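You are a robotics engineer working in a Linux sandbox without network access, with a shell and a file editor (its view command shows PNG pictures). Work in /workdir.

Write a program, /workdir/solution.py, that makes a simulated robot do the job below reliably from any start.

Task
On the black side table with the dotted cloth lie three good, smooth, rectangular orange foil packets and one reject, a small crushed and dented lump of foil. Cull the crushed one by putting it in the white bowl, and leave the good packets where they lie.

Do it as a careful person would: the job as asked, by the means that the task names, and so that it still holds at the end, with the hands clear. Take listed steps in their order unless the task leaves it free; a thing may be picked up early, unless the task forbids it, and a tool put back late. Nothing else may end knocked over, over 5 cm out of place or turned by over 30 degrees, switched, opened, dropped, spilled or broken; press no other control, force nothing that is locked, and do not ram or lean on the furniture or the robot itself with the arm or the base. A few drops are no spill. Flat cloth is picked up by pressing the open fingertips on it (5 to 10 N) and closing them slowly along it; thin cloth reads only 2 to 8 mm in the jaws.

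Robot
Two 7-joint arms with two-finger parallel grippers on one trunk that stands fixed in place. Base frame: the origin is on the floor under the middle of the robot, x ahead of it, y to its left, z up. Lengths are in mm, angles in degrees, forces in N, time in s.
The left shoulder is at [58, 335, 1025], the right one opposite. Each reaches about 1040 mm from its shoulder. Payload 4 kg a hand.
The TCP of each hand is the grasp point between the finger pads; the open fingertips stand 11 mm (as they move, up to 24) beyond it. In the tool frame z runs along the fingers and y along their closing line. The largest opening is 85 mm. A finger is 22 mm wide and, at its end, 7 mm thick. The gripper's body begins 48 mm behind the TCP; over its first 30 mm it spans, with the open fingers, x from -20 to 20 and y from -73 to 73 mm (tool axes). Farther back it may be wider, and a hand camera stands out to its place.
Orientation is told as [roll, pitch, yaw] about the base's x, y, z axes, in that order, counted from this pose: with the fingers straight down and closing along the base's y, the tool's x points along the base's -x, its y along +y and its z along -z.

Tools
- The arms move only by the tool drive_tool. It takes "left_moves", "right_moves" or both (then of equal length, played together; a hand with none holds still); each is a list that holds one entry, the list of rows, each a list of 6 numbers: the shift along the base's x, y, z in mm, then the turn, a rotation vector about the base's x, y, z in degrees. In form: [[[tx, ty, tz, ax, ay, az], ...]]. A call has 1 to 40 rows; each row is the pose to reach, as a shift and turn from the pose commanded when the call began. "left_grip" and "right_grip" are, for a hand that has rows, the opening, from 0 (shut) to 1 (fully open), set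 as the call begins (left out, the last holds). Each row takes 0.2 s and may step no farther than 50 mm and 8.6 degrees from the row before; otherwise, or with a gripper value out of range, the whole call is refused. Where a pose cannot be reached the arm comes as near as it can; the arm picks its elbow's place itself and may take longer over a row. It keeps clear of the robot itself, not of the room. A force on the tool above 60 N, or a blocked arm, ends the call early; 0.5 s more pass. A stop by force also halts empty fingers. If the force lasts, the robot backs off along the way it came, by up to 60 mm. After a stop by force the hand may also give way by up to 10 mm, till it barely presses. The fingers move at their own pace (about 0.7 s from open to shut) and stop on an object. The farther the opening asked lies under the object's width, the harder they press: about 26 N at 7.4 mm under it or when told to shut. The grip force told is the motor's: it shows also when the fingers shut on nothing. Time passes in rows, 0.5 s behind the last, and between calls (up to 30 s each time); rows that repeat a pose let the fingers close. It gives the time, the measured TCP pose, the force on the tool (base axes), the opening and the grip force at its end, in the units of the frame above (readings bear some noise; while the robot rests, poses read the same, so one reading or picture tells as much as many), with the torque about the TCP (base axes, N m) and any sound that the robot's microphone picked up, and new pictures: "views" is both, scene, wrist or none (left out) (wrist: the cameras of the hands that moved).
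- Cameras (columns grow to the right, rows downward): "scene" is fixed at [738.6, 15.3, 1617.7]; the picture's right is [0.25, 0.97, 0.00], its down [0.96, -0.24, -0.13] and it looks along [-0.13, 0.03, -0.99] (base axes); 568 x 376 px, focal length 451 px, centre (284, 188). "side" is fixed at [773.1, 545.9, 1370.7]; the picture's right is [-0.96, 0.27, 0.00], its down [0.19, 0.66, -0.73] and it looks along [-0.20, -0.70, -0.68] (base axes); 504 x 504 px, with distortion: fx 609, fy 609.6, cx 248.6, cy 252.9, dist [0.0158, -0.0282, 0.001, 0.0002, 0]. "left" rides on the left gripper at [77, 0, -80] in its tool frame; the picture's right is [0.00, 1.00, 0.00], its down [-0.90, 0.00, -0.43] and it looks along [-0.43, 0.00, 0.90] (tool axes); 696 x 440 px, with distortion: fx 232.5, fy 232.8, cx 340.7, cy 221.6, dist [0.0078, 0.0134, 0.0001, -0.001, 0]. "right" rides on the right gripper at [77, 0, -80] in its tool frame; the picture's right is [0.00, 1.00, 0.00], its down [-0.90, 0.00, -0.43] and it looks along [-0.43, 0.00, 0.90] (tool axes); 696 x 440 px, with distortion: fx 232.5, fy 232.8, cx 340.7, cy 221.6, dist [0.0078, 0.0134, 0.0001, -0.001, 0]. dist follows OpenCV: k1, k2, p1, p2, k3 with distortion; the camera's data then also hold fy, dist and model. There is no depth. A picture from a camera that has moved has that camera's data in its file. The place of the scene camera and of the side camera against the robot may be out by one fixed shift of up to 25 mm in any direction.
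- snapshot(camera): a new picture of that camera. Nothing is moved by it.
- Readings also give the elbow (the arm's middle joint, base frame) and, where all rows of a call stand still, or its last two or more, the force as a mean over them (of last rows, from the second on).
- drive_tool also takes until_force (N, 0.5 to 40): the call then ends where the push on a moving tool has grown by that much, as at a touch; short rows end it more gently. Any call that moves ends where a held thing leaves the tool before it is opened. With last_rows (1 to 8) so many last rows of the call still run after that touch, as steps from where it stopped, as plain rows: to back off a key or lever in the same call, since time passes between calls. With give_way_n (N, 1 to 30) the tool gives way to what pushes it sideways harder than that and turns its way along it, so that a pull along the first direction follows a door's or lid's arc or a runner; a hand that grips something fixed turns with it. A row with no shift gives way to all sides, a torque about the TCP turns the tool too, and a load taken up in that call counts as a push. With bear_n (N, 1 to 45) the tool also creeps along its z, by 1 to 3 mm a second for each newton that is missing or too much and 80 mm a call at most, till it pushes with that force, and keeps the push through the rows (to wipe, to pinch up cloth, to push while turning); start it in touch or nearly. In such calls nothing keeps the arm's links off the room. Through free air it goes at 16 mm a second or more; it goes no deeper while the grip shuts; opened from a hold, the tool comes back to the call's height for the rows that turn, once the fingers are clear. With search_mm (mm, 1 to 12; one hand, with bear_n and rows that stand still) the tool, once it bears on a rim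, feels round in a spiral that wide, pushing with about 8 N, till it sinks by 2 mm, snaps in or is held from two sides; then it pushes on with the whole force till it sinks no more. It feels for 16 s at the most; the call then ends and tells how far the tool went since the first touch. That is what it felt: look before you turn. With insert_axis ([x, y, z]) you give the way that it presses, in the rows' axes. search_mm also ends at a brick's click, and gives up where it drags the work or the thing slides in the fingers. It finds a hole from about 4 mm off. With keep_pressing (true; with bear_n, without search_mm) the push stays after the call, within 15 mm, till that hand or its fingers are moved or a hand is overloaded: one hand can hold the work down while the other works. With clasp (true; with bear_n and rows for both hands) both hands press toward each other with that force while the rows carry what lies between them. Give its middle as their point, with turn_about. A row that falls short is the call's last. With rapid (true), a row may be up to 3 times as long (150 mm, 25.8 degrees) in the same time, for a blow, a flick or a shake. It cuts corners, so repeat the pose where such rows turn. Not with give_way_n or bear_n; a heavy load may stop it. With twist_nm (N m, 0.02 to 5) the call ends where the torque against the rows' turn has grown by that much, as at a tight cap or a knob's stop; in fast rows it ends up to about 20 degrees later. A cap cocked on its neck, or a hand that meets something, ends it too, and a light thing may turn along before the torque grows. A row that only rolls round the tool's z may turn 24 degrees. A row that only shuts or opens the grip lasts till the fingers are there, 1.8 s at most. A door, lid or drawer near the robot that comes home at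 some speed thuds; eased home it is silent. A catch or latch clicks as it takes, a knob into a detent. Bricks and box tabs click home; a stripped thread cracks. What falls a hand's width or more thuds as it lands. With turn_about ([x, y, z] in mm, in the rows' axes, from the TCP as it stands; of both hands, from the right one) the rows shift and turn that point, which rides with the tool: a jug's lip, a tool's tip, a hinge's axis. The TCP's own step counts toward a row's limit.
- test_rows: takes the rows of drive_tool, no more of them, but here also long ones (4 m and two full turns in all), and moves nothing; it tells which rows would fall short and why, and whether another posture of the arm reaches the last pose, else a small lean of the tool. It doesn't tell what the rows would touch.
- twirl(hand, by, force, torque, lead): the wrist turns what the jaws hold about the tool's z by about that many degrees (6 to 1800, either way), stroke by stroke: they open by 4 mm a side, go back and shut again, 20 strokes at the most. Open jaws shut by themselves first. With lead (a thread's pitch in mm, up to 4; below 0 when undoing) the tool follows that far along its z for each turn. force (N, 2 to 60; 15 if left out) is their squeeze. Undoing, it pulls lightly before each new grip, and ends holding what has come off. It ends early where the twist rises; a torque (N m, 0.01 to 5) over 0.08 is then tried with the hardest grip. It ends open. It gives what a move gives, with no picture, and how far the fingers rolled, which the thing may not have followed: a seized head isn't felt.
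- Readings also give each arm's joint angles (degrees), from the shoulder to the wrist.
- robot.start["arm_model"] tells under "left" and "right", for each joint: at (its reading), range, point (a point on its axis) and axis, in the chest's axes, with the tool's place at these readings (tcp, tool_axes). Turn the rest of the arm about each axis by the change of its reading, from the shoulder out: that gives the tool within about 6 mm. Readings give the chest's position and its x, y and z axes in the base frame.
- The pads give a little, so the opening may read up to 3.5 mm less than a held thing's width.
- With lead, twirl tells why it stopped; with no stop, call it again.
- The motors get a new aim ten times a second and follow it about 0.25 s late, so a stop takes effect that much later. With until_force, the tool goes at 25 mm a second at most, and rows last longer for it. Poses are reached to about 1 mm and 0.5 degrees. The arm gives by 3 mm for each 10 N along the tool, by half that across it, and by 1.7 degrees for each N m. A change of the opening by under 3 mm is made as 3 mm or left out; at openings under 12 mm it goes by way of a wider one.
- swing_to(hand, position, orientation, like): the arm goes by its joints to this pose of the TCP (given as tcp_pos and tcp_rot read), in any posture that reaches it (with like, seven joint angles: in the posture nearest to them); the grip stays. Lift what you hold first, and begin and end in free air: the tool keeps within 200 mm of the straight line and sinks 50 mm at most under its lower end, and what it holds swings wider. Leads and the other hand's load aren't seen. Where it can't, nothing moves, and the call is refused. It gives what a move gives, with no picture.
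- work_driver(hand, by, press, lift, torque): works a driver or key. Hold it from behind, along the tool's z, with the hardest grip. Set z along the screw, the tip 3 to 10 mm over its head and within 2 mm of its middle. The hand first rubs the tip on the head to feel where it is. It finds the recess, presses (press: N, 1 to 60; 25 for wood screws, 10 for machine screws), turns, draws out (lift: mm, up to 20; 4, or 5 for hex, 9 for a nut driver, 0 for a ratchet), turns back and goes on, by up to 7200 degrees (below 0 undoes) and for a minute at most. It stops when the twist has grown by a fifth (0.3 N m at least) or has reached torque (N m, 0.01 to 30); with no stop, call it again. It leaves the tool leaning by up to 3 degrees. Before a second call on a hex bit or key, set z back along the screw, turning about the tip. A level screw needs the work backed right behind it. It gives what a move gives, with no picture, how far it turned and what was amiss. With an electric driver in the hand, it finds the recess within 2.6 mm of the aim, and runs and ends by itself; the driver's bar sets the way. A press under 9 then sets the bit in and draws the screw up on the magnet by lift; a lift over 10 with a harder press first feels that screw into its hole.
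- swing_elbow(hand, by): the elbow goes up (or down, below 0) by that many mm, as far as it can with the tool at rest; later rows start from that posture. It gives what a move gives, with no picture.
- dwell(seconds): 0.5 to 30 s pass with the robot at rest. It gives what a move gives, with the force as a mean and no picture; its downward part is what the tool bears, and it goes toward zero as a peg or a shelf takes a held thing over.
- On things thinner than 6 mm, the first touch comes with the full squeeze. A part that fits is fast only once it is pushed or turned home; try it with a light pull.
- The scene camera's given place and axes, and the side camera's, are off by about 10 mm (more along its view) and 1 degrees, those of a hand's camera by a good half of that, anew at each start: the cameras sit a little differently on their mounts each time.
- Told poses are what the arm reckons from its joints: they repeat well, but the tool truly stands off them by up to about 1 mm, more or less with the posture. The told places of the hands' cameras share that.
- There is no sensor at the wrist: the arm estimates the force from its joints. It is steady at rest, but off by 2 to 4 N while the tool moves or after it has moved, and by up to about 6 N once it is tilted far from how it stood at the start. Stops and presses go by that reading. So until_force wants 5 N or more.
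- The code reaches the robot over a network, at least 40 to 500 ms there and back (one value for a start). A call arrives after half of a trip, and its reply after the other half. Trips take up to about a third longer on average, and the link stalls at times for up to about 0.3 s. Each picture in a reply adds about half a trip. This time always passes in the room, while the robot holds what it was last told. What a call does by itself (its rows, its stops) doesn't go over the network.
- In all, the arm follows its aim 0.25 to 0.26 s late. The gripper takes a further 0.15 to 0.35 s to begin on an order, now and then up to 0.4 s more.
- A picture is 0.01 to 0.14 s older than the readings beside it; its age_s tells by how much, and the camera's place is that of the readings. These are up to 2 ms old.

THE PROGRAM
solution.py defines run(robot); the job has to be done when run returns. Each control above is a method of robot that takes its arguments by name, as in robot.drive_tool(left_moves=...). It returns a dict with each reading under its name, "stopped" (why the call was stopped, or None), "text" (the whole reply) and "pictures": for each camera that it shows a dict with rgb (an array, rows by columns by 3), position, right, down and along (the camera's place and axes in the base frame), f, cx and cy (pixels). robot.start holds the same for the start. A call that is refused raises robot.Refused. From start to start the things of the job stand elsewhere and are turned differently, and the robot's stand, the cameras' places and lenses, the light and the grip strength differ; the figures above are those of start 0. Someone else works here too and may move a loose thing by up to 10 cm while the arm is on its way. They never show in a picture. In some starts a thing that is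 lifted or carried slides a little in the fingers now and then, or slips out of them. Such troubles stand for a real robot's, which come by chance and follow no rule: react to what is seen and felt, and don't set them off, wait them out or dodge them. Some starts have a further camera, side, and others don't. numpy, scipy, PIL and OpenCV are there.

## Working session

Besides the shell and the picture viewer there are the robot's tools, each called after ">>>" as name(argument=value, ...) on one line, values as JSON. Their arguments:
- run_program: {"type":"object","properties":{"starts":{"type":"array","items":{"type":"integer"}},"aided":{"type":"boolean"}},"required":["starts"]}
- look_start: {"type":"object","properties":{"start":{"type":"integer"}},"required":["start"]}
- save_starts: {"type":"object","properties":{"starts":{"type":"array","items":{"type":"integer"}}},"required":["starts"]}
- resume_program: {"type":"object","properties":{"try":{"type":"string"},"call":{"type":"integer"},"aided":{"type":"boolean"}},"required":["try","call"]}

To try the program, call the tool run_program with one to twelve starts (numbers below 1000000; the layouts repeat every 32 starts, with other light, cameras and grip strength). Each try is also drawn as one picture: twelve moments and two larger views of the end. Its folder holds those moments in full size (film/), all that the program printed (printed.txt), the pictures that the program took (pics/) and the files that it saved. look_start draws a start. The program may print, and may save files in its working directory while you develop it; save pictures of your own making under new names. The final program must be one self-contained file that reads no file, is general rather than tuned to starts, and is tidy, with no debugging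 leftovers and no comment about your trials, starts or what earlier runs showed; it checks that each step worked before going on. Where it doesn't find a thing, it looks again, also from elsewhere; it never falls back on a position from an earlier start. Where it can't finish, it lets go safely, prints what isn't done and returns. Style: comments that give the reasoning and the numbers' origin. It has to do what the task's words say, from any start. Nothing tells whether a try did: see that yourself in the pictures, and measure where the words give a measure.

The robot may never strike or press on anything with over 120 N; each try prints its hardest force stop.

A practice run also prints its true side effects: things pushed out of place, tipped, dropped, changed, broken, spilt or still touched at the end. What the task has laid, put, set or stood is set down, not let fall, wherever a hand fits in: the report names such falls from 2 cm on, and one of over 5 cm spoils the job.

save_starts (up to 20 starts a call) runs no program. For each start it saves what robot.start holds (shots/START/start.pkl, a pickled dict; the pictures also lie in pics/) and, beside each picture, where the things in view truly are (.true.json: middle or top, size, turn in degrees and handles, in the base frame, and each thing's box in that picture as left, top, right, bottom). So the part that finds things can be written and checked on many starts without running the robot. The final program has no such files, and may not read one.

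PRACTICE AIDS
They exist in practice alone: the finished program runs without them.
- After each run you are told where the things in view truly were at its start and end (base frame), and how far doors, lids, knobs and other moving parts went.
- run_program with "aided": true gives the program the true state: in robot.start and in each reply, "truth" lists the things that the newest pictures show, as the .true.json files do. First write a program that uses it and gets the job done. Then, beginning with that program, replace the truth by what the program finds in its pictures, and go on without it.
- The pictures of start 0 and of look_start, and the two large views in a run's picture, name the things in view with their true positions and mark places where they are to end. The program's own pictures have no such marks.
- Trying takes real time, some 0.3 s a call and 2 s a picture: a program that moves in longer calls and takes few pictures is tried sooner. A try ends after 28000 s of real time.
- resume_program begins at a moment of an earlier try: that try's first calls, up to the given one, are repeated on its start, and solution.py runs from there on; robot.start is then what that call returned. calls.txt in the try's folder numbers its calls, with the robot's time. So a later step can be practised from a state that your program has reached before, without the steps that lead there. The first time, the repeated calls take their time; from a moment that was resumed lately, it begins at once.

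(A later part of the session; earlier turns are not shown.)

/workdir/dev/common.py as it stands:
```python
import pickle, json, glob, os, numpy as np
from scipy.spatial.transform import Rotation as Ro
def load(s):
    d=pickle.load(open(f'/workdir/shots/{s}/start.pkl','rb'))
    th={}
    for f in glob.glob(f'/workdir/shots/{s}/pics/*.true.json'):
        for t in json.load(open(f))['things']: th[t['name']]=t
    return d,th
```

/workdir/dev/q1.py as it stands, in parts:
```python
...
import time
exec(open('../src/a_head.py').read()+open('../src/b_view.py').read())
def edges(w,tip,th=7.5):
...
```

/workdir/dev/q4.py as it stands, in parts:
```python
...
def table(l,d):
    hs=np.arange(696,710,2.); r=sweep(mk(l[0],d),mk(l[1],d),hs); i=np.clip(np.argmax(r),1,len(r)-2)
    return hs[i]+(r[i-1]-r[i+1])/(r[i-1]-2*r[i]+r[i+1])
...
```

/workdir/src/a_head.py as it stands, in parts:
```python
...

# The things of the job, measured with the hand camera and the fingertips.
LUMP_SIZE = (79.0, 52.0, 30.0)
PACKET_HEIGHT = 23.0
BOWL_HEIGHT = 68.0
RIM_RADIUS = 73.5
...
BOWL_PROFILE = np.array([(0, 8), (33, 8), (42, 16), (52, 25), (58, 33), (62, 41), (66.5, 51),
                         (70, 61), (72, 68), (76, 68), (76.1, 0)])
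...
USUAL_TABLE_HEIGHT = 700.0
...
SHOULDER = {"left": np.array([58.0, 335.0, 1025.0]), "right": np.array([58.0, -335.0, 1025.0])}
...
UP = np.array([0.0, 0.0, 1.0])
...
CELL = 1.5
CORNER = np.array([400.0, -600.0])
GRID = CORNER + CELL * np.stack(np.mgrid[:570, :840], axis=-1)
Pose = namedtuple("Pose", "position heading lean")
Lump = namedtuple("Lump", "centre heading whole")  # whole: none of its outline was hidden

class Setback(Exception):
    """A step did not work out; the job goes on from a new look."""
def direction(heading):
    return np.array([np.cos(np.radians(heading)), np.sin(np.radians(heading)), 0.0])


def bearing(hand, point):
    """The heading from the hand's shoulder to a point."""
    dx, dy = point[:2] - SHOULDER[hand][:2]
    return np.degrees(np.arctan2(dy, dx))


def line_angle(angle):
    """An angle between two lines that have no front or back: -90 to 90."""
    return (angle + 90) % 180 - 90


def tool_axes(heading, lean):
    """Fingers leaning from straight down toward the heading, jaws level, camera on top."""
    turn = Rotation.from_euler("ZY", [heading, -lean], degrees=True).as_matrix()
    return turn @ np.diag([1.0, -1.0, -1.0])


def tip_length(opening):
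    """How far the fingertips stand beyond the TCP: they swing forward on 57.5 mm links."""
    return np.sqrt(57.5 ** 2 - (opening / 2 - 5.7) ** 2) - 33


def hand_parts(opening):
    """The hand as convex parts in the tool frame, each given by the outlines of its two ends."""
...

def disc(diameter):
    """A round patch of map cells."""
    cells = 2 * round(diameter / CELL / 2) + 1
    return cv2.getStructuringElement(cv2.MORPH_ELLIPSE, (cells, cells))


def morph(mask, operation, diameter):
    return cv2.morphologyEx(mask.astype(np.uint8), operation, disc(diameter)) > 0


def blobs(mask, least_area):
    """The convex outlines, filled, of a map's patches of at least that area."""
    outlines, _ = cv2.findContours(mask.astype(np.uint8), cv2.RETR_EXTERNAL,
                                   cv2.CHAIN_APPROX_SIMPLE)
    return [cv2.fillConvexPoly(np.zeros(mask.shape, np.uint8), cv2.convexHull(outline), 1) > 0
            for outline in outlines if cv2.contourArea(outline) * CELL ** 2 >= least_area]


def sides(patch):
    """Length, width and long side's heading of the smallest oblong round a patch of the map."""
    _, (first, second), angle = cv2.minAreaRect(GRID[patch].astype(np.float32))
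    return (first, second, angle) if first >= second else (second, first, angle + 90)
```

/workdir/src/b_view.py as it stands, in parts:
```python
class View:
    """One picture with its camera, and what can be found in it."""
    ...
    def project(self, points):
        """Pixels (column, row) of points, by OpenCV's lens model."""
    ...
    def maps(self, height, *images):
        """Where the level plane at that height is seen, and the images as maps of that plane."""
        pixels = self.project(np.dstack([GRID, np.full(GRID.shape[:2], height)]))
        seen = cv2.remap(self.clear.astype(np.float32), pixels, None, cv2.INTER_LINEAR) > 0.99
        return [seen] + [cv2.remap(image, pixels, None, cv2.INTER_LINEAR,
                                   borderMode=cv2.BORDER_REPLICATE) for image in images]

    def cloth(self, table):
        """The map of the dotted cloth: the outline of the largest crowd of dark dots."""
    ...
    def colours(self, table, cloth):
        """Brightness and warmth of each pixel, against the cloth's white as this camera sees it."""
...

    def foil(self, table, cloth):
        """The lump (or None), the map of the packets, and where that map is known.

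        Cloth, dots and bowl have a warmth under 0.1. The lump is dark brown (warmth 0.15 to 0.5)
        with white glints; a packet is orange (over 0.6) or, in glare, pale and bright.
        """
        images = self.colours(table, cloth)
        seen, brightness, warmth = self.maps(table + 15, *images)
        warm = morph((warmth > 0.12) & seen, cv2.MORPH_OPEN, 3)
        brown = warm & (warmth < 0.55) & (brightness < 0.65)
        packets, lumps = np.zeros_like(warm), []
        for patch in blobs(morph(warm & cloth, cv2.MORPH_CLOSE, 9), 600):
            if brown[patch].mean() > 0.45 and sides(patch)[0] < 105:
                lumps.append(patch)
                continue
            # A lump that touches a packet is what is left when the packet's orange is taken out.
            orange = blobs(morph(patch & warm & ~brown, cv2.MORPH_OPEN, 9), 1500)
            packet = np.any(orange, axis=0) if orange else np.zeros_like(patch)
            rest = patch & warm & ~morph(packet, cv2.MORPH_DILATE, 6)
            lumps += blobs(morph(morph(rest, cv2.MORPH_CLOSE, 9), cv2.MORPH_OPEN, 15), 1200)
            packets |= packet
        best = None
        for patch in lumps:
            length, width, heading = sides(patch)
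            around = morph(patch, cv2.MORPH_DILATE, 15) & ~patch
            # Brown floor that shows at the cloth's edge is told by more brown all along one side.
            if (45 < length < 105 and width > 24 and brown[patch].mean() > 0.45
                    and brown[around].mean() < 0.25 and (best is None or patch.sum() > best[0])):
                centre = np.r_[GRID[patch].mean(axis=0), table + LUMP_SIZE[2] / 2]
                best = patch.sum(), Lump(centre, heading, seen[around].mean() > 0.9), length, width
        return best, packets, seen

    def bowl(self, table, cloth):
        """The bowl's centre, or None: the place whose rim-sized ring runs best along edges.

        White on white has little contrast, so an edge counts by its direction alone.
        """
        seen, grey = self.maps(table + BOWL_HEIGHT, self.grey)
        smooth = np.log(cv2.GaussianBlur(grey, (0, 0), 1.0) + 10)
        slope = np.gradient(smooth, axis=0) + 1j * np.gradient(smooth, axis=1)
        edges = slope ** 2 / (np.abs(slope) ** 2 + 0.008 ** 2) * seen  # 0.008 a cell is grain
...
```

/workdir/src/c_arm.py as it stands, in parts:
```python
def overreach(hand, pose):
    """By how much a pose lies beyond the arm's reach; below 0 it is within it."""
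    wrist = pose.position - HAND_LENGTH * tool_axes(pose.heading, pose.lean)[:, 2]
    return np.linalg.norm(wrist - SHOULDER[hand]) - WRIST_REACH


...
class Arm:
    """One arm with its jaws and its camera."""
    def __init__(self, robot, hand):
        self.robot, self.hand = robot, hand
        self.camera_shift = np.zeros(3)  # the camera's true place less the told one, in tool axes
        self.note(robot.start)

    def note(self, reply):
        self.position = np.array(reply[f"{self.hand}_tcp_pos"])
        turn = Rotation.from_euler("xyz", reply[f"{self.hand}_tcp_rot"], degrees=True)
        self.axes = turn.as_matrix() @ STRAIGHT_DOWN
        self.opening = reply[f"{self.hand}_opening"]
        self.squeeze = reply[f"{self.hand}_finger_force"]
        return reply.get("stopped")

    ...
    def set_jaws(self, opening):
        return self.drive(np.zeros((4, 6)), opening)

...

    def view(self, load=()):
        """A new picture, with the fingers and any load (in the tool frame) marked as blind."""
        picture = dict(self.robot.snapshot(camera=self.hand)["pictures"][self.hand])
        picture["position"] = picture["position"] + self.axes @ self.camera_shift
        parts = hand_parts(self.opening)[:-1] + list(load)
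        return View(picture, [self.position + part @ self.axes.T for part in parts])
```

```bash
cd /workdir && python - <<'E'
import re
a=open('src/a_head.py').read()
a=a.replace("# The things of the job, measured with the hand camera and the fingertips.\n","# The sizes of the things of the job. Their places are always taken from pictures.\n")
a=a.replace('''def disc(diameter):''','''def pad_edges(opening):
    """Points on the twelve pad edges that the hand camera sees, and the way across each edge."""
    face, back, tip = opening / 2, opening / 2 + 7.5, tip_length(opening)
    root, rubber = tip - 37.5, face + 1
    edges = [((11, face, tip), (11, back, tip), (0, 0, 1)),
             ((11, face, root), (11, back, root), (0, 0, 1)),
             ((11, face, tip), (-11, face, tip), (0, -0.7, 0.7)),
             ((-11, face, tip), (-11, face, root), (0, 1, 0)),
             ((11, rubber, tip), (11, rubber, root), (0, 1, 0)),
             ((11, back, tip), (11, back, root), (0, 1, 0))]
    starts, ends, across = np.concatenate([edges, np.multiply(edges, (1, -1, 1))]).swapaxes(0, 1)
    return np.linspace(starts, ends, 10)[1:-1], across


def lump_parts(centre, heading):
    """The lump as two convex halves: a rounded oblong that tapers toward its top and bottom."""
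    angles = np.radians(np.arange(0, 360, 20) + 10)
    circle = np.stack([np.cos(angles), np.sin(angles)], axis=1)
    waist = np.sign(circle) * np.abs(circle) ** 0.65 * np.array(LUMP_SIZE[:2]) / 2
    waist = waist @ [direction(heading), direction(heading + 90)]
    return [centre + np.array([waist, 0.75 * waist + side * LUMP_SIZE[2] / 2 * UP])
            for side in (1, -1)]


def skin(parts):
    """Points all over the sides of convex parts, close enough to feel a bowl's rim."""
    points = []
    for part in parts:
        outlines = np.linspace(part, np.roll(part, 1, axis=1), 24 // part.shape[1], endpoint=False)
        count = int(np.linalg.norm(part[1] - part[0], axis=1).max() / 5) + 2
        points.append(np.linspace(outlines[:, 0], outlines[:, 1], count).reshape(-1, 3))
    return np.concatenate(points)


def disc(diameter):''')
open('src/a_head.py','w').write(a)

b=open('src/b_view.py').read()
i=b.index('    def foil(self')
b=b[:i]+'''    def foil(self, table, cloth):
        """The lump (or None), the map of the packets, and where that map is known.

        Cloth, dots and bowl have a warmth under 0.1. The lump is dark brown (warmth 0.15 to 0.5)
        with white glints; a packet is orange (over 0.6) or, in glare, pale and bright.
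        """
        middle = table + LUMP_SIZE[2] / 2
        seen, brightness, warmth = self.maps(middle, *self.colours(table, cloth))
        warm = morph((warmth > 0.12) & seen, cv2.MORPH_OPEN, 3)
        brown = warm & (warmth < 0.55) & (brightness < 0.65)
        packets, candidates = morph(warm & ~brown & cloth, cv2.MORPH_OPEN, 6), []
        for patch in blobs(morph(warm & cloth, cv2.MORPH_CLOSE, 9), 600):
            if brown[patch].mean() > 0.45 and sides(patch)[0] < 105:
                candidates.append(patch)
                continue
            # A lump that touches a packet is what is left when the packet's orange is taken out.
            for packet in blobs(morph(patch & warm & ~brown, cv2.MORPH_OPEN, 9), 1500):
                packets |= packet
                patch &= ~morph(packet, cv2.MORPH_DILATE, 6)
            rest = morph(morph(patch & warm, cv2.MORPH_CLOSE, 9), cv2.MORPH_OPEN, 15)
            candidates += blobs(rest, 1200)
        for patch in sorted(candidates, key=np.sum, reverse=True):
            length, width, heading = sides(patch)
            around = morph(patch, cv2.MORPH_DILATE, 15) & ~patch
            # Brown floor that shows at the cloth's edge is told by more brown all along one side.
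            if (45 < length < 105 and width > 24 and brown[patch].mean() > 0.45
                    and brown[around].mean() < 0.25):
                lump = Lump(np.r_[GRID[patch].mean(axis=0), middle], heading,
                            seen[around].mean() > 0.9)
                return lump, self.footprint(packets & ~patch, table), seen
        return None, self.footprint(packets, table), seen

    def footprint(self, outline, table):
        """Seen aslant, packets look too large: keep what they cover both low down and high up."""
        foot = (self.camera["position"][:2] - CORNER)[::-1] / CELL
        above = self.camera["position"][2] - table
        kept = outline.copy()
        for height in (5, PACKET_HEIGHT - 4):
            scale = (above - height) / (above - LUMP_SIZE[2] / 2)
            kept &= cv2.warpAffine(outline.astype(np.uint8), np.c_[scale * np.eye(2),
                                   (1 - scale) * foot], outline.shape[::-1]) > 0
        return kept

    def bowl(self, table, cloth):
        """The bowl's centre, or None: the place whose rim-sized ring runs best along edges.

        White on white has little contrast, so an edge counts by its direction alone. A ring that
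        lies on the rim all round scores near 1, one on dots or folds under 0.45.
        """
        seen, grey = self.maps(table + BOWL_HEIGHT, self.grey)
        smooth = np.log(cv2.GaussianBlur(grey, (0, 0), 1.0) + 10)
        slope = np.gradient(smooth, axis=0) + 1j * np.gradient(smooth, axis=1)
        edges = slope ** 2 / (np.abs(slope) ** 2 + 0.008 ** 2) * seen  # 0.008 a cell is grain
        x, y = np.mgrid[-54:55, -54:55] * CELL
        ring = np.exp(-0.5 * ((np.hypot(x, y) - RIM_RADIUS) / 1.5) ** 2)
        ring /= ring.sum()
        twice = 2 * np.arctan2(y, x)
        fit = (cv2.filter2D(edges.real.copy(), -1, ring * np.cos(twice))
               + cv2.filter2D(edges.imag.copy(), -1, ring * np.sin(twice)))
        fit /= np.maximum(cv2.filter2D(seen.astype(float), -1, ring), 0.55)  # for hidden stretches
        fit *= ndimage.distance_transform_edt(~cloth) * CELL < 2 * RIM_RADIUS
        best = np.unravel_index(np.argmax(fit), fit.shape)
        self.fit = fit #DEV
        return GRID[best] if fit[best] > 0.55 else None

    def shows_foil(self, points, table, cloth):
        """Whether most of these points look like foil, rather than like cloth or china."""
        _, warmth = self.colours(table, cloth)
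        return np.mean(cv2.remap(warmth, self.project(points[None]), None,
                                 cv2.INTER_LINEAR) > 0.12) > 0.5


def table_height(first, second):
    """The height at which two views from different places give the same map of the dots."""
    def texture(grey):
        return np.clip(grey / (cv2.blur(grey, (15, 15)) + 1), 0.8, 1.1)

    def agreement(height):
        (seen, one), (also_seen, other) = (view.maps(height, view.grey) for view in (first, second))
        both = seen & also_seen
        return np.corrcoef(texture(one)[both], texture(other)[both])[0, 1]

    rough = max(USUAL_TABLE_HEIGHT + np.arange(-40, 41, 5), key=agreement)
    height = max(rough + np.arange(-3, 4), key=agreement)
    if agreement(height) < 0.25:
        raise Setback("the table's height is not to be made out")
    return height


'''
open('src/b_view.py','w').write(b)

c=open('src/c_arm.py').read()
i=c.index('    def view(self')
c=c[:i]+'''    def picture(self):
        """A new picture of the hand camera, with the hand's state beside the camera's data."""
        picture = self.robot.snapshot(camera=self.hand)["pictures"][self.hand]
        return dict(picture, tcp=self.position, tool=self.axes, opening=self.opening)

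    def view(self, picture):
        """The picture from the camera's true place, blind where fingers or a load are."""
        tcp, tool = picture["tcp"], picture["tool"]
        parts = hand_parts(picture["opening"])[:-1] + self.load
        return View(dict(picture, position=picture["position"] + tool @ self.camera_shift),
                    [tcp + part @ tool.T for part in parts])

    def calibrate(self, pictures):
        """Find the camera's true place: the shift that lays the pads' edges on the pictures'.

        The told place is off by about 6 mm, so three times that is searched.
        """
        def contrast(picture, shifts):
            view = View(picture)
            image = cv2.GaussianBlur(np.log(view.grey + 10), (0, 0), 0.7)
            points, across = pad_edges(picture["opening"])
            samples = []
            for side in (0.6, -0.6):  # about a pixel to either side of each edge
                local = (points + side * across).reshape(-1, 3) - shifts[:, None]
                pixels = view.project(picture["tcp"] + local @ picture["tool"].T)
                samples.append(cv2.remap(image, pixels, None, cv2.INTER_LINEAR))
            steps = (samples[0] - samples[1]).reshape(len(shifts), *points.shape[:2]).mean(axis=1)
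            return np.sqrt(np.abs(steps)).sum(axis=1)  # the root lets faint edges count, too

        best = np.zeros(3)
        for span, step in ((18, 1.2), (1.5, 0.25)):
            shifts = best + np.array(list(product(np.arange(-span, span + 0.1, step), repeat=3)))
            best = shifts[np.argmax(sum(contrast(picture, shifts) for picture in pictures))]
        self.camera_shift = best

    def mean_squeeze(self):
        """The grip force, as a mean of four readings: one alone is off by up to 0.4 N."""
        readings = [self.squeeze]
        for _ in range(3):
            self.note(self.robot.dwell(seconds=0.5))
            readings.append(self.squeeze)
        return np.mean(readings)

    def close_lightly(self):
        """Close on foil, which the jaws would dent with 20 N if asked over 1 mm under its width.

        They pat their way in, opening again in between, since they make no step under 3 mm. The
        pats also turn the lump square to the pads. It weighs a few grams, so half a newton holds
        it, and three such pats in a row show that it has stopped turning.
        """
        asked, firm = self.opening, 0
        slow_from = LUMP_SIZE[1] + 3
        for _ in range(80):
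            if not firm:
                asked = (max(asked - 2, slow_from) if asked > slow_from
                         else max(asked - 0.8, self.opening - 1.0))
            if asked < LUMP_SIZE[2] - 5:  # narrower than a lump that stands on its side
                break
            self.set_jaws(asked + 3.6)
            self.set_jaws(asked)
            firm = firm + 1 if asked <= slow_from and self.mean_squeeze() >= 0.45 else 0
            if firm == 3:
                return
        raise Setback("the jaws do not find the lump")


'''
c=c.replace('''        self.note(robot.start)
''','''        self.load = []  # what the jaws hold, as convex parts in the tool frame
        self.note(robot.start)
''')
open('src/c_arm.py','w').write(c)
E
cat > dev/q5.py <<'E'
from common import *
import time
np.set_printoptions(suppress=True,linewidth=200,precision=1)
exec(''.join(open(f'../src/{n}.py').read() for n in('a_head','b_view','c_arm')))
LOG={s:pickle.load(open(f'../runs/032_start{s}/log.pkl','rb')) for s in(1,9,18,20,8,38,7,21)}
ims=[]
for s,l in LOG.items():
    arm=Arm.__new__(Arm); arm.load=[]
    P=[dict(e[2],tcp=e[3],tool=e[4],opening=e[5]) for e in l]
    t=time.time(); arm.calibrate(P[:2]); V=[arm.view(p) for p in P]; z=table_height(*V[:2])
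    cloth=V[0].cloth(z)|V[1].cloth(z); cloth=blobs(cloth,0)[0]
    o=f'{s} {arm.camera_shift} z{z} t{time.time()-t:.0f}'; th={t['name']:t for e in l for t in e[6]}
    w=th['crumpled foil wad'];b=th['rag bowl']
    for v,e in zip(V,l):
        lump,pk,seen=v.foil(z,cloth); bw=v.bowl(z,cloth)
        o+=' | '+('-' if lump is None else f"{lump.centre[:2]-w['centre'][:2]} {line_angle(lump.heading-w['yaw']):.0f}{'' if lump.whole else '!'}")+' b'+('-' if bw is None else f"{bw-b['centre'][:2]}")+f'{v.fit.max():.2f}'
        if e[0]=='hover' or e is l[0]:
            im=v.maps(z+15,v.rgb)[1][...,::-1].astype(np.uint8).copy(); im[~seen]//=2
            cv2.drawContours(im,cv2.findContours(pk.astype(np.uint8),0,1)[0],-1,(255,0,0),1)
            for t in {tuple(t['centre']):t for e in l for t in e[6]}.values():
                if 'foil' in t['name']:
                    bx=cv2.boxPoints((tuple(t['centre'][:2]),tuple(t['size'][:2]),t['yaw'])); cv2.polylines(im,[np.round((bx-CORNER)/CELL)[:,::-1].astype(np.int32)],True,(0,200,0),1)
            c=((np.array(w['centre'][:2])-CORNER)/CELL).astype(int); ims.append(cv2.resize(im[c[0]-100:c[0]+100,c[1]-100:c[1]+100],None,fx=2,fy=2))
    print(o)
cv2.imwrite('a.png',np.vstack([np.hstack(ims[i:i+4]) for i in range(0,16,4)]))
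E
cd dev && python q5.py
```

```text
1 [-3.6 -1.2  9.1] z700.0 t3 | [1.  0.4] -5 b[ 0.5 -0.5]0.89 | [ 1.3 -0. ] -5 b[0.5 1. ]0.88 | [1.3 2.1] -5! b-0.33 | - b[-1.  1.]0.90
9 [-1.7 -5.3 -9.9] z702.0 t3 | [-2.8 -0.9] 0! b[-3.  0.]0.86 | - b[-3.  0.]0.87 | [-1.5 -0.4] -4 b-0.43 | - b[-4.5 -1.5]0.76
18 [-5.5  1.7 -1.2] z703.0 t3 | [ 2.1 -0.3] -1 b[-1.  -0.5]0.85 | [ 2.6 -0.3] -6 b[-1.  1.]0.85 | [ 0.7 -0.2] -1 b-0.33 | - b[-4. -2.]0.70
20 [-3.9 -3.9  3.1] z704.0 t3 | [0.5 1. ] 0 b[-2.  2.]0.84 | [ 0.  -0.5] 0 b[-2.  2.]0.85 | [-0.5  1.3] 0 b-0.49 | - b[-2.   0.5]0.79
8 [-2.9 -1.9 11.5] z702.0 t3 | [ 0.9 -0.3] 1 b[1.5 1. ]0.86 | [ 0.7 -0.4] 4 b[1.5 1. ]0.86 | [ 0.9 -0.8] -2 b[-1.5 -0.5]0.60 | [ 3.9 -0.6] -13! b[0. 1.]0.85
38 [-2.2 -6.5  7.7] z700.0 t3 | [2.2 1.2] 6! b[-2.5 -5. ]0.86 | [3.5 1.4] 6! b[-1. -5.]0.85 | [0.7 1. ] 0 b-0.41 | [  73.5 -548.7] 6! b[-1.  -0.5]0.84
7 [-4.1  6.  -1.9] z703.0 t3 | [-2.  -0.7] 4 b[-5.   3.5]0.77 | [-2.2 -2. ] 4 b[-6.5  2. ]0.76 | [0.2 0.3] -1 b-0.33 | - b[-3.5 -1. ]0.73
21 [-1.2 -4.3  9.6] z704.0 t3 | [ 3.3 -3. ] 4 b[ 1.5 -0.5]0.80 | [ 3.6 -4.6] 4 b[ 0.  -0.5]0.83 | [2.3 1.8] 4 b-0.35 | - b[-3.  1.]0.68
```

View /workdir/dev/a.png

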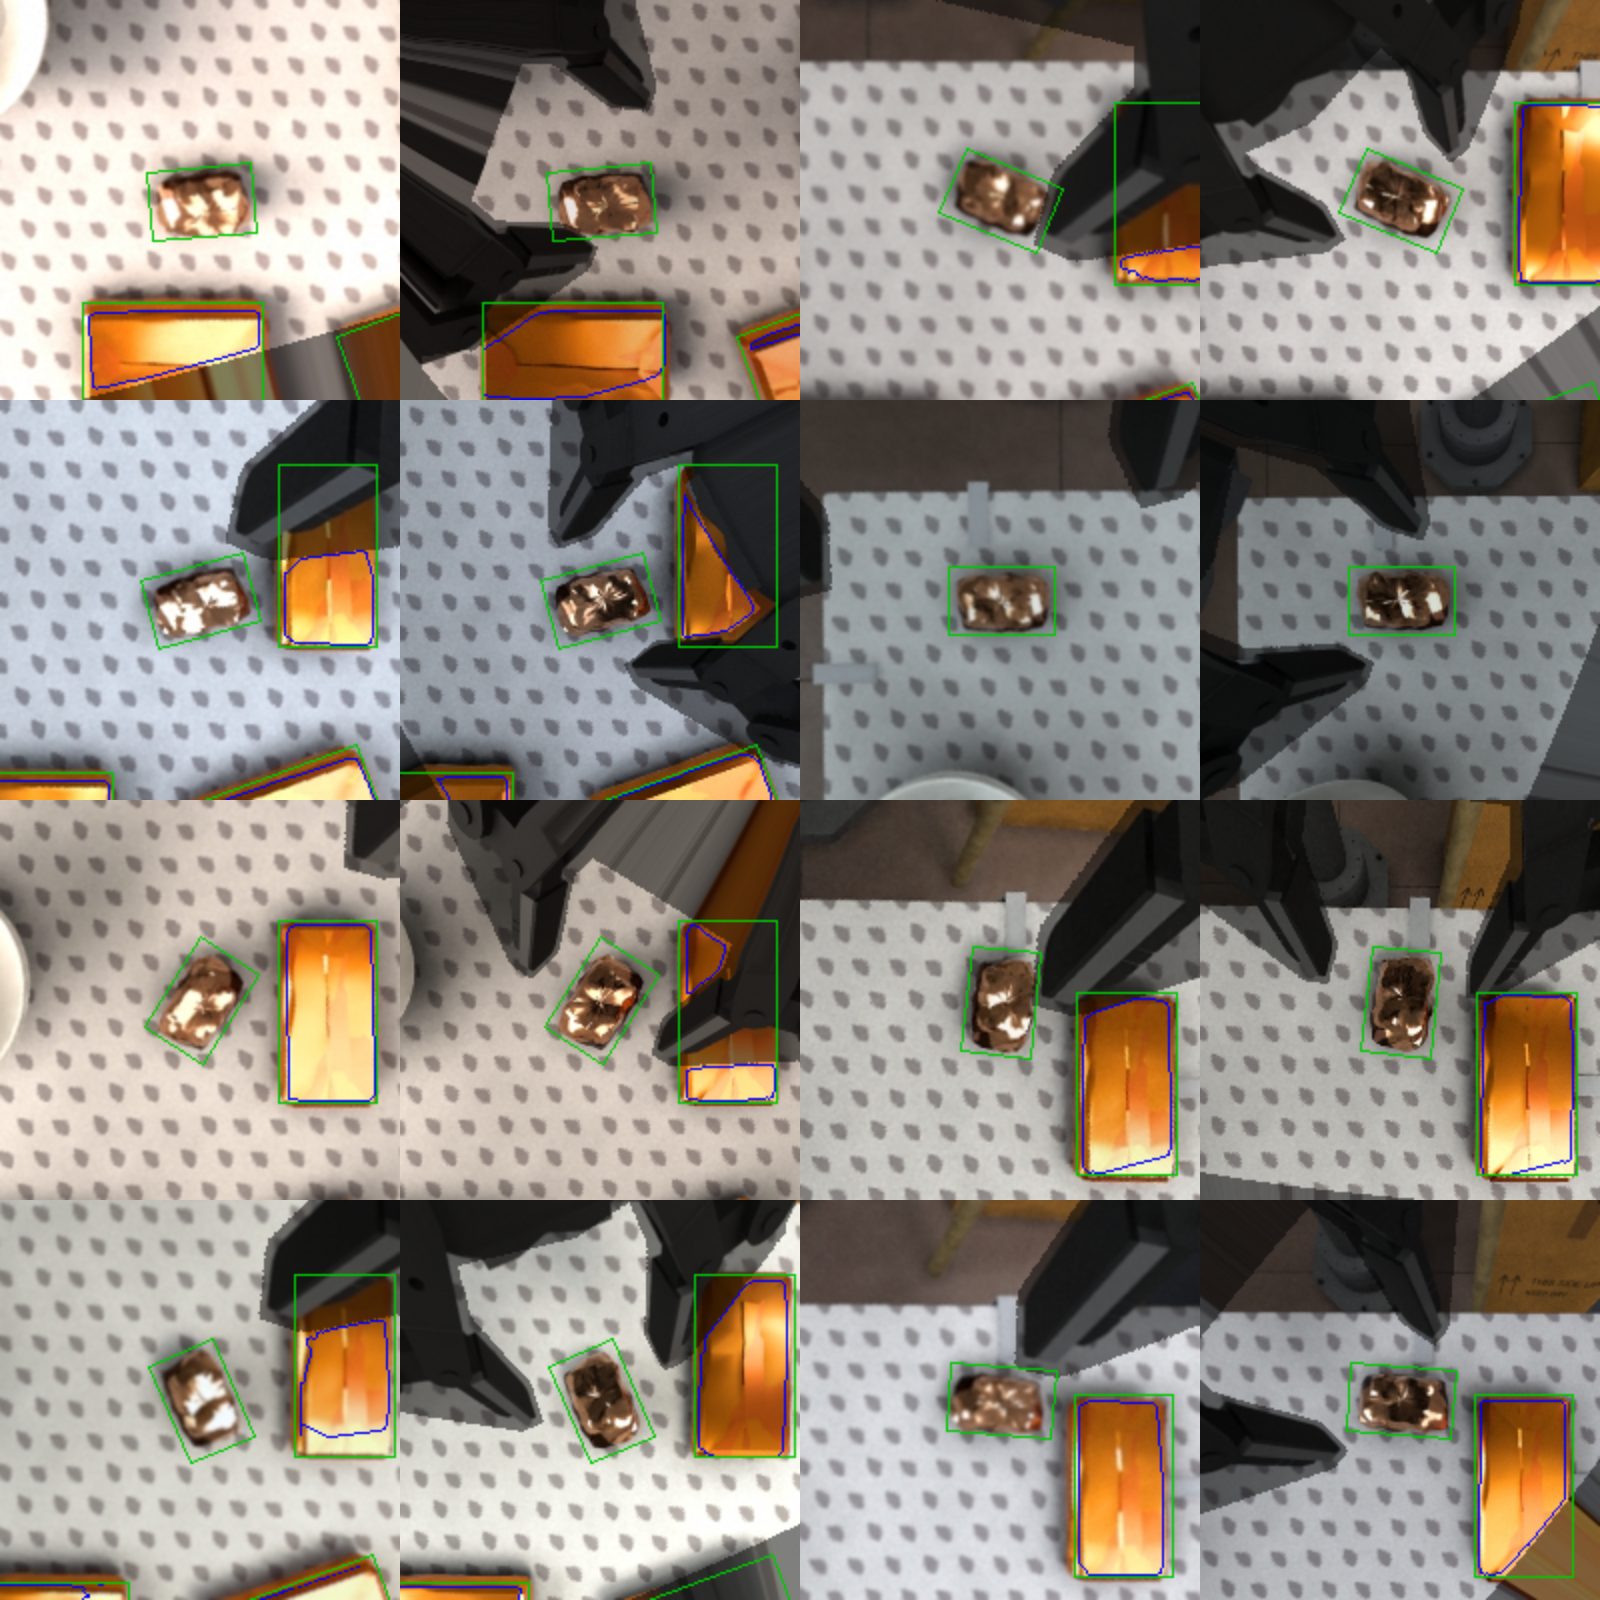

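```bash
cd /workdir && python - <<'E'
b=open('src/b_view.py').read()
i=b.index('    def foil(self'); j=b.index('    def bowl(self')
b=b[:i]+'''    def foil(self, table, cloth):
        """The lump (or None), the map of the packets, and where that map is known.

        Cloth, dots and bowl have a warmth under 0.1. The lump is dark brown (warmth 0.15 to 0.5)
        with white glints; a packet is orange (over 0.6) or, in glare, pale and bright.
        """
        middle = table + LUMP_SIZE[2] / 2
        seen, brightness, warmth = self.maps(middle, *self.colours(table, cloth))
        warm = morph((warmth > 0.12) & seen, cv2.MORPH_OPEN, 3)
        brown = warm & (warmth < 0.55) & (brightness < 0.65)
        warm &= cloth
        candidates = []
        for patch in blobs(morph(warm, cv2.MORPH_CLOSE, 9), 600):
            if brown[patch].mean() > 0.45 and sides(patch)[0] < 105:
                candidates.append(patch)
                continue
            # A lump that touches a packet is what is left when the packet's orange is taken out.
            for packet in blobs(morph(patch & warm & ~brown, cv2.MORPH_OPEN, 9), 1500):
                patch &= ~morph(packet, cv2.MORPH_DILATE, 6)
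            rest = morph(morph(patch & warm, cv2.MORPH_CLOSE, 9), cv2.MORPH_OPEN, 15)
            candidates += blobs(rest, 1200)
        lump = None
        for patch in sorted(candidates, key=np.sum, reverse=True):
            length, width, heading = sides(patch)
            around = morph(patch, cv2.MORPH_DILATE, 15) & ~patch
            # Brown floor that shows at the cloth's edge is told by more brown all along one side.
            if (45 < length < 105 and width > 24 and brown[patch].mean() > 0.45
                    and brown[around].sum() < 0.25 * seen[around].sum()):
                centre = np.r_[GRID[patch].mean(axis=0), middle]
                lump = Lump(centre, heading, seen[around].mean() > 0.85)
                warm &= ~morph(patch, cv2.MORPH_DILATE, 6)
                break
        packets = np.zeros_like(warm)
        for patch in blobs(morph(warm, cv2.MORPH_CLOSE, 9), 100):
            if brown[patch].mean() < 0.6:
                packets |= patch
        return lump, packets, seen

'''+b[j:]
b=b.replace('''        seen = cv2.remap(self.clear.astype(np.float32), pixels, None, cv2.INTER_LINEAR) > 0.99
''','''        seen = cv2.remap(self.clear.astype(np.float32), pixels, None, cv2.INTER_LINEAR) > 0.99
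        # Beyond 55 degrees from straight down, whatever is not in the plane is smeared too far.
        eye = self.camera["position"]
        seen &= np.linalg.norm(GRID - eye[:2], axis=2) < 1.43 * (eye[2] - height)
''')
open('src/b_view.py','w').write(b)
a=open('src/a_head.py').read()
a=a.replace('''Lump = namedtuple(''','''Plan = namedtuple("Plan", "cost pose opening")
Lump = namedtuple(''')
open('src/a_head.py','w').write(a)
E
cat > src/d_plan.py <<'E'
def relief(packets, bowl):
    """A map of the height of packets and bowl above the table."""
    heights = packets * PACKET_HEIGHT
    if bowl is not None:
        heights = np.maximum(heights, np.interp(np.linalg.norm(GRID - bowl, axis=2), *BOWL_PROFILE.T))
    return heights.astype(np.float32)


def cells(points):
    """The index of the map cells under points."""
    index = np.round((points[:, :2] - CORNER) / CELL).astype(int)
    return tuple(np.clip(index, 0, np.array(GRID.shape[:2]) - 1).T)


def grown(heights, margin):
    """A relief with a margin all round what stands on the table, and half of that on top."""
    heights = cv2.dilate(heights, disc(2 * margin))
    return heights + (heights > 0) * margin / 2


def headroom(points, table, heights):
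    """How far points could sink before one of them meets the relief or the table."""
    return np.min(points[:, 2] - table - heights[cells(points)])


def grasp_pose(lump, table, heading, lean, shift):
    """The pose with the pads at the lump's waist and their lowest corner 5 mm over the table."""
    axes = tool_axes(heading, lean)
    tip = tip_length(LUMP_SIZE[1])
    position = lump.centre + shift * direction(heading)
    lowest = position[2] + (tip * axes[:, 2] - 11 * axes[:, 0])[2]
    return Pose(position + axes[:, 2] * (table + 5 - lowest) / axes[2, 2], heading, lean)


def plan_grasp(hand, lump, table, heights):
    """The best way for that hand to come down astride the lump, or None.

    The jaws stay level, or the light grip would squeeze the lump out from between slanting pads.
    Where reach or a neighbour demands it they may stand up to 35 degrees askew to the lump.
    """
    ahead = bearing(hand, lump.centre)
    heights = heights.copy()
    outline = cells(lump_parts(lump.centre, lump.heading)[0][0])
    cv2.fillConvexPoly(heights, np.array(outline[::-1], np.int32).T, LUMP_SIZE[2])
    reliefs = {margin: grown(heights, margin) for margin in (7.5, 4.5, 3)}
    skins = {opening: skin(hand_parts(opening)) for opening in (61, 65, 70, 75, 80, 85)}
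    options = []
    for skew, half_turn, lean, shift in product(range(-35, 36, 5), (-180, 0, 180),
                                                range(10, 56, 5), (0, -8, 8)):
        turn = line_angle(lump.heading - ahead) + half_turn + skew
        pose = grasp_pose(lump, table, ahead + turn, lean, shift)
        if abs(turn) <= 100 and overreach(hand, pose) < 0:
            # Each term is 1 for a departure from the ideal that hardly matters.
            cost = (skew / 10) ** 2 + ((lean - 25) / 15) ** 2 + (shift / 6) ** 2 + (turn / 70) ** 2
            options += [(cost + (15 / margin - 2) ** 2, pose, margin) for margin in reliefs]
    for cost, pose, margin in sorted(options, key=lambda option: option[0]):
        axes = tool_axes(pose.heading, pose.lean)
        for opening, points in skins.items():
            if headroom(pose.position + points @ axes.T, table, reliefs[margin]) > 0:
                return Plan(cost, pose, opening)
    return None


def plan_release(hand, spot, grasp, load, table, heights):
    """The way to bring the load lowest over a spot with the hand touching nothing, or None."""
    opening = LUMP_SIZE[1] + 6
    hand_points, load_points = skin(hand_parts(opening)), skin(load)
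    wide, close = grown(heights, 6), grown(heights, 1.5)
    ahead, best = bearing(hand, spot), None
    for turn, lean, shift in product(range(-60, 61, 20), range(10, 61, 5), range(-20, 21, 5)):
        axes = tool_axes(ahead + turn, lean)
        middle = np.r_[spot, table] + shift * direction(ahead + turn)
        position = middle - axes @ load_points.mean(axis=0)
        rise = 2 - min(headroom(position + hand_points @ axes.T, table, wide),
                       headroom(position + load_points @ axes.T, table, close))
        pose = Pose(position + rise * UP, ahead + turn, lean)
        # In mm of fall. A changed lean tilts the lump, and off the middle it would slide.
        cost = rise + abs(lean - grasp.lean) / 8 + abs(shift) / 8 + abs(turn) / 30
        if overreach(hand, pose) < 0 and (best is None or cost < best.cost):
            best = Plan(cost, pose, opening)
    return best


def held_lump(lump, pose):
    """The lump in the tool frame, once the jaws have centred it and turned it square."""
    axes = tool_axes(pose.heading, pose.lean)
    centre = lump.centre - axes[:, 1] * ((lump.centre - pose.position) @ axes[:, 1])
    return [(part - pose.position) @ axes for part in lump_parts(centre, pose.heading)]


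E
cat > dev/q6.py <<'E'
from common import *
import time
np.set_printoptions(suppress=True,linewidth=200,precision=1)
exec(''.join(open(f'../src/{n}.py').read() for n in('a_head','b_view','c_arm','d_plan')))
def world(s):
    th={}
    for f in glob.glob(f'/workdir/shots/{s}/pics/*.true.json'):
        for t in json.load(open(f))['things']: th[tuple(t['centre'])]=t
    pk=np.zeros(GRID.shape[:2],np.uint8)
    for t in th.values():
        if 'packet' in t['name']: cv2.fillConvexPoly(pk,np.round((cv2.boxPoints((tuple(t['centre'][:2]),tuple(t['size'][:2]),t['yaw']))-CORNER)/CELL)[:,::-1].astype(np.int32),1)
        if 'wad' in t['name']: lump=Lump(np.array(t['centre']),t['yaw'],True)
        if 'bowl' in t['name']: b=np.array(t['centre'][:2])
    return lump,pk>0,b
if __name__=='__main__':
  for s in range(32):
    lump,pk,b=world(s); H=relief(pk,b); o=f'{s:2d}'; t=time.time()
    for h in SHOULDER:
        g=plan_grasp(h,lump,702,H)
        if g is None: o+=f' | {h[0]} none'+' '*52; continue
        load=held_lump(lump,g.pose); r=plan_release(h,b,g.pose,load,702,H)
        o+=f" | {h[0]} c{g.cost:4.1f} skew{line_angle(g.pose.heading-lump.heading):4.0f} turn{g.pose.heading-bearing(h,lump.centre):4.0f} l{g.pose.lean} o{g.opening}"
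        o+=' rel none'+' '*14 if r is None else f" rel c{r.cost:3.0f} l{r.pose.lean} z{(r.pose.position+tool_axes(*r.pose[1:])@skin(load).mean(0))[2]-702:3.0f} t{r.pose.heading-bearing(h,b):4.0f}"
    print(o,round(time.time()-t,1))
E
cd dev && python q5.py | cut -c1-200 && python q6.py
```

```text
1 [-3.6 -1.2  9.1] z700.0 t3 | [1.  0.4] -5 b[ 0.5 -0.5]0.89 | [ 1.3 -0. ] -5 b[0.5 1. ]0.88 | [1.3 2.1] -5 b-0.46 | - b[-1.  1.]0.90
9 [-1.7 -5.3 -9.9] z702.0 t3 | [-2.8 -0.9] 0! b[-3.  0.]0.86 | - b[-3.  0.]0.87 | [-1.5 -0.4] -4 b-0.43 | - b[-4.5 -1.5]0.76
18 [-5.5  1.7 -1.2] z703.0 t3 | [ 2.1 -0.3] -1 b[-1.  -0.5]0.85 | [ 2.6 -0.3] -6 b[-1.  1.]0.85 | [ 0.7 -0.2] -1 b-0.33 | - b[-4. -2.]0.70
20 [-3.9 -3.9  3.1] z704.0 t3 | [0.5 1. ] 0 b[-2.  2.]0.84 | [ 0.  -0.5] 0 b[-2.  2.]0.85 | [-0.5  1.3] 0 b-0.38 | - b[-2.   0.5]0.79
8 [-2.9 -1.9 11.5] z702.0 t3 | [ 0.9 -0.3] 1 b[1.5 1. ]0.86 | [ 0.7 -0.4] 4 b[1.5 1. ]0.86 | [ 0.9 -0.8] -2 b-0.45 | [ 3.9 -0.6] -13! b[0. 1.]0.85
38 [-2.2 -6.5  7.7] z700.0 t3 | [2.2 1.2] 6 b[-2.5 -5. ]0.86 | [3.5 1.4] 6! b[-1. -5.]0.85 | [0.7 1. ] 0 b-0.28 | [  73.3 -548.6] 6! b[-1.  -0.5]0.84
7 [-4.1  6.  -1.9] z703.0 t3 | [-2.  -0.7] 4 b[-5.   3.5]0.77 | [-2.2 -2. ] 4 b[-6.5  2. ]0.76 | [0.2 0.3] -1 b-0.32 | - b[-3.5 -1. ]0.73
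21 [-1.2 -4.3  9.6] z704.0 t3 | [ 3.3 -3. ] 4 b[ 1.5 -0.5]0.80 | [ 3.6 -4.6] 4 b[ 0.  -0.5]0.83 | [2.3 1.8] 4 b-0.35 | - b[-3.  1.]0.68
 0 | l c 0.0 skew   0 turn   6 l25 o75 rel c 33 l20 z 31 t -20 | r c 3.0 skew  10 turn -30 l45 o75 rel c 40 l25 z 36 t  20 0.4
 1 | l c 9.3 skew  25 turn -36 l50 o85 rel c 43 l30 z 40 t   0 | r c16.1 skew -35 turn  40 l45 o85 rel c 40 l25 z 37 t   0 0.4
 2 | l c 0.4 skew   0 turn -42 l25 o70 rel c 43 l35 z 39 t -20 | r none                                                     0.2
 3 | l c 0.0 skew   0 turn  -1 l25 o75 rel c 60 l50 z 56 t   0 | r c 5.2 skew  15 turn -30 l50 o80 rel c 49 l40 z 46 t   0 0.4
 4 | l c 0.1 skew   0 turn  16 l25 o70 rel c 55 l45 z 51 t   0 | r c 1.4 skew   5 turn -24 l40 o75 rel c 38 l20 z 35 t   0 0.4
 5 | l c 0.4 skew   0 turn -43 l25 o75 rel c 62 l50 z 59 t   0 | r none                                                     0.2
 6 | l c 1.5 skew  10 turn   8 l35 o75 rel c 42 l35 z 40 t   0 | r c 4.3 skew  15 turn -36 l45 o80 rel c 40 l25 z 38 t   0 0.4
 7 | l c 0.2 skew   0 turn  29 l25 o75 rel c 33 l20 z 31 t -20 | r c 1.8 skew   0 turn -17 l45 o75 rel c 40 l30 z 36 t   0 0.4
 8 | l c 0.2 skew   0 turn -22 l30 o75 rel c 44 l40 z 40 t   0 | r none                                                     0.2
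 9 | l c 1.3 skew   0 turn  81 l25 o70 rel c 72 l60 z 67 t   0 | r c 0.5 skew  -5 turn  27 l30 o75 rel c 42 l35 z 39 t   0 0.4
10 | l c 1.5 skew   0 turn -86 l25 o75 rel c 45 l40 z 41 t   0 | r c 1.0 skew  -5 turn  38 l35 o75 rel c 39 l30 z 37 t   0 0.4
11 | l c 1.4 skew  -5 turn  76 l25 o75 rel c 34 l25 z 33 t -20 | r c 5.1 skew -15 turn  21 l50 o80 rel c 41 l25 z 37 t   0 0.4
12 | l c 1.4 skew   0 turn  83 l25 o75 rel c 39 l30 z 36 t   0 | r c 0.9 skew  -5 turn  29 l35 o75 rel c 35 l20 z 33 t   0 0.4
13 | l c 0.2 skew   0 turn -31 l25 o70 rel c 43 l35 z 39 t   0 | r none                                                     0.2
14 | l c 0.1 skew   0 turn  26 l25 o75 rel c 33 l20 z 32 t   0 | r c 0.1 skew   0 turn -22 l25 o75 rel c 32 l15 z 31 t   0 0.4
15 | l c 0.0 skew   0 turn  13 l25 o75 rel c 34 l25 z 33 t   0 | r none                                                     0.2
16 | l c 1.6 skew   0 turn -87 l25 o75 rel c 35 l25 z 34 t   0 | r c 0.5 skew   0 turn  41 l30 o75 rel c 34 l20 z 31 t  20 0.4
17 | l c 0.0 skew   0 turn   3 l25 o70 rel c 32 l15 z 31 t   0 | r none                                                     0.2
18 | l c 1.1 skew   5 turn -59 l30 o75 rel c 51 l45 z 47 t   0 | r none                                                     0.2
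19 | l c 2.5 skew -10 turn  50 l40 o80 rel c 61 l50 z 60 t   0 | r c 0.1 skew   0 turn  14 l30 o75 rel c 39 l30 z 38 t   0 0.4
20 | l c 1.2 skew   5 turn -52 l35 o75 rel c 68 l55 z 65 t   0 | r c 1.1 skew   0 turn  72 l25 o70 rel c 41 l35 z 38 t   0 0.4
21 | l c 1.5 skew   0 turn  85 l25 o70 rel c 43 l35 z 40 t   0 | r c 8.1 skew -20 turn  21 l55 o80 rel c 46 l35 z 42 t   0 0.4
22 | l c 2.1 skew -10 turn  27 l40 o75 rel c 40 l30 z 36 t -20 | r c 2.8 skew   0 turn  -5 l50 o75 rel c 41 l25 z 37 t   0 0.4
23 | l c 0.0 skew   0 turn  10 l25 o75 rel c 45 l40 z 41 t   0 | r c 8.0 skew  20 turn -13 l55 o85 rel c 42 l25 z 38 t   0 0.4
24 | l c 0.1 skew   0 turn  22 l25 o75 rel c 45 l40 z 41 t   0 | r c 1.3 skew   5 turn -20 l40 o75 rel c 42 l35 z 38 t  20 0.4
25 | l c 0.8 skew   0 turn -62 l25 o70 rel c 33 l15 z 31 t   0 | r c 2.6 skew -10 turn  56 l40 o75 rel c 38 l20 z 35 t   0 0.4
26 | l c 0.1 skew   0 turn -17 l25 o75 rel c 72 l60 z 67 t   0 | r c 3.3 skew  15 turn -54 l35 o80 rel c 50 l45 z 46 t   0 0.4
27 | l c 1.3 skew   5 turn -71 l25 o70 rel c 64 l55 z 59 t   0 | r c 0.6 skew  -0 turn  53 l25 o70 rel c 45 l40 z 41 t   0 0.4
28 | l c 1.1 skew   0 turn  75 l25 o70 rel c 32 l15 z 31 t   0 | r c 2.9 skew -10 turn  19 l45 o75 rel c 40 l20 z 37 t   0 0.4
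29 | l c 0.0 skew   0 turn  -8 l25 o75 rel c 45 l40 z 41 t   0 | r c 8.2 skew  20 turn -33 l55 o80 rel c 42 l25 z 38 t   0 0.4
30 | l c 2.7 skew -15 turn  16 l35 o80 rel c 39 l30 z 37 t   0 | r c 0.0 skew   0 turn -14 l25 o70 rel c 33 l15 z 31 t   0 0.4
31 | l c 0.3 skew   0 turn  41 l25 o75 rel c 45 l40 z 41 t   0 | r c 0.0 skew   0 turn  -8 l25 o75 rel c 35 l25 z 34 t   0 0.4
```

```bash
cd /workdir/dev && cat > q7.py <<'E'
exec(open('q5.py').read().split('ims=[]')[0])
l=LOG[38];arm=Arm.__new__(Arm); arm.load=[]
P=[dict(e[2],tcp=e[3],tool=e[4],opening=e[5]) for e in l]
arm.calibrate(P[:2]); V=[arm.view(p) for p in P]; z=702
cloth=V[0].cloth(z)|V[1].cloth(z); cloth=blobs(cloth,0)[0]; ims=[]
for v in(V[0],V[3]):
    lump,pk,seen=v.foil(z,cloth)
    im=v.maps(z+15,v.rgb)[1][...,::-1].astype(np.uint8).copy(); im[~seen]//=2
    cv2.drawContours(im,cv2.findContours(pk.astype(np.uint8),0,1)[0],-1,(255,0,0),1);cv2.drawContours(im,cv2.findContours(cloth.astype(np.uint8),0,1)[0],-1,(0,255,0),1)
    cv2.circle(im,((lump.centre[:2]-CORNER)/CELL).astype(int)[::-1],30,(0,0,255)); ims.append(im)
cv2.imwrite('a.png',np.hstack(ims))
E
python q7.py
```

```text
(no output)
```

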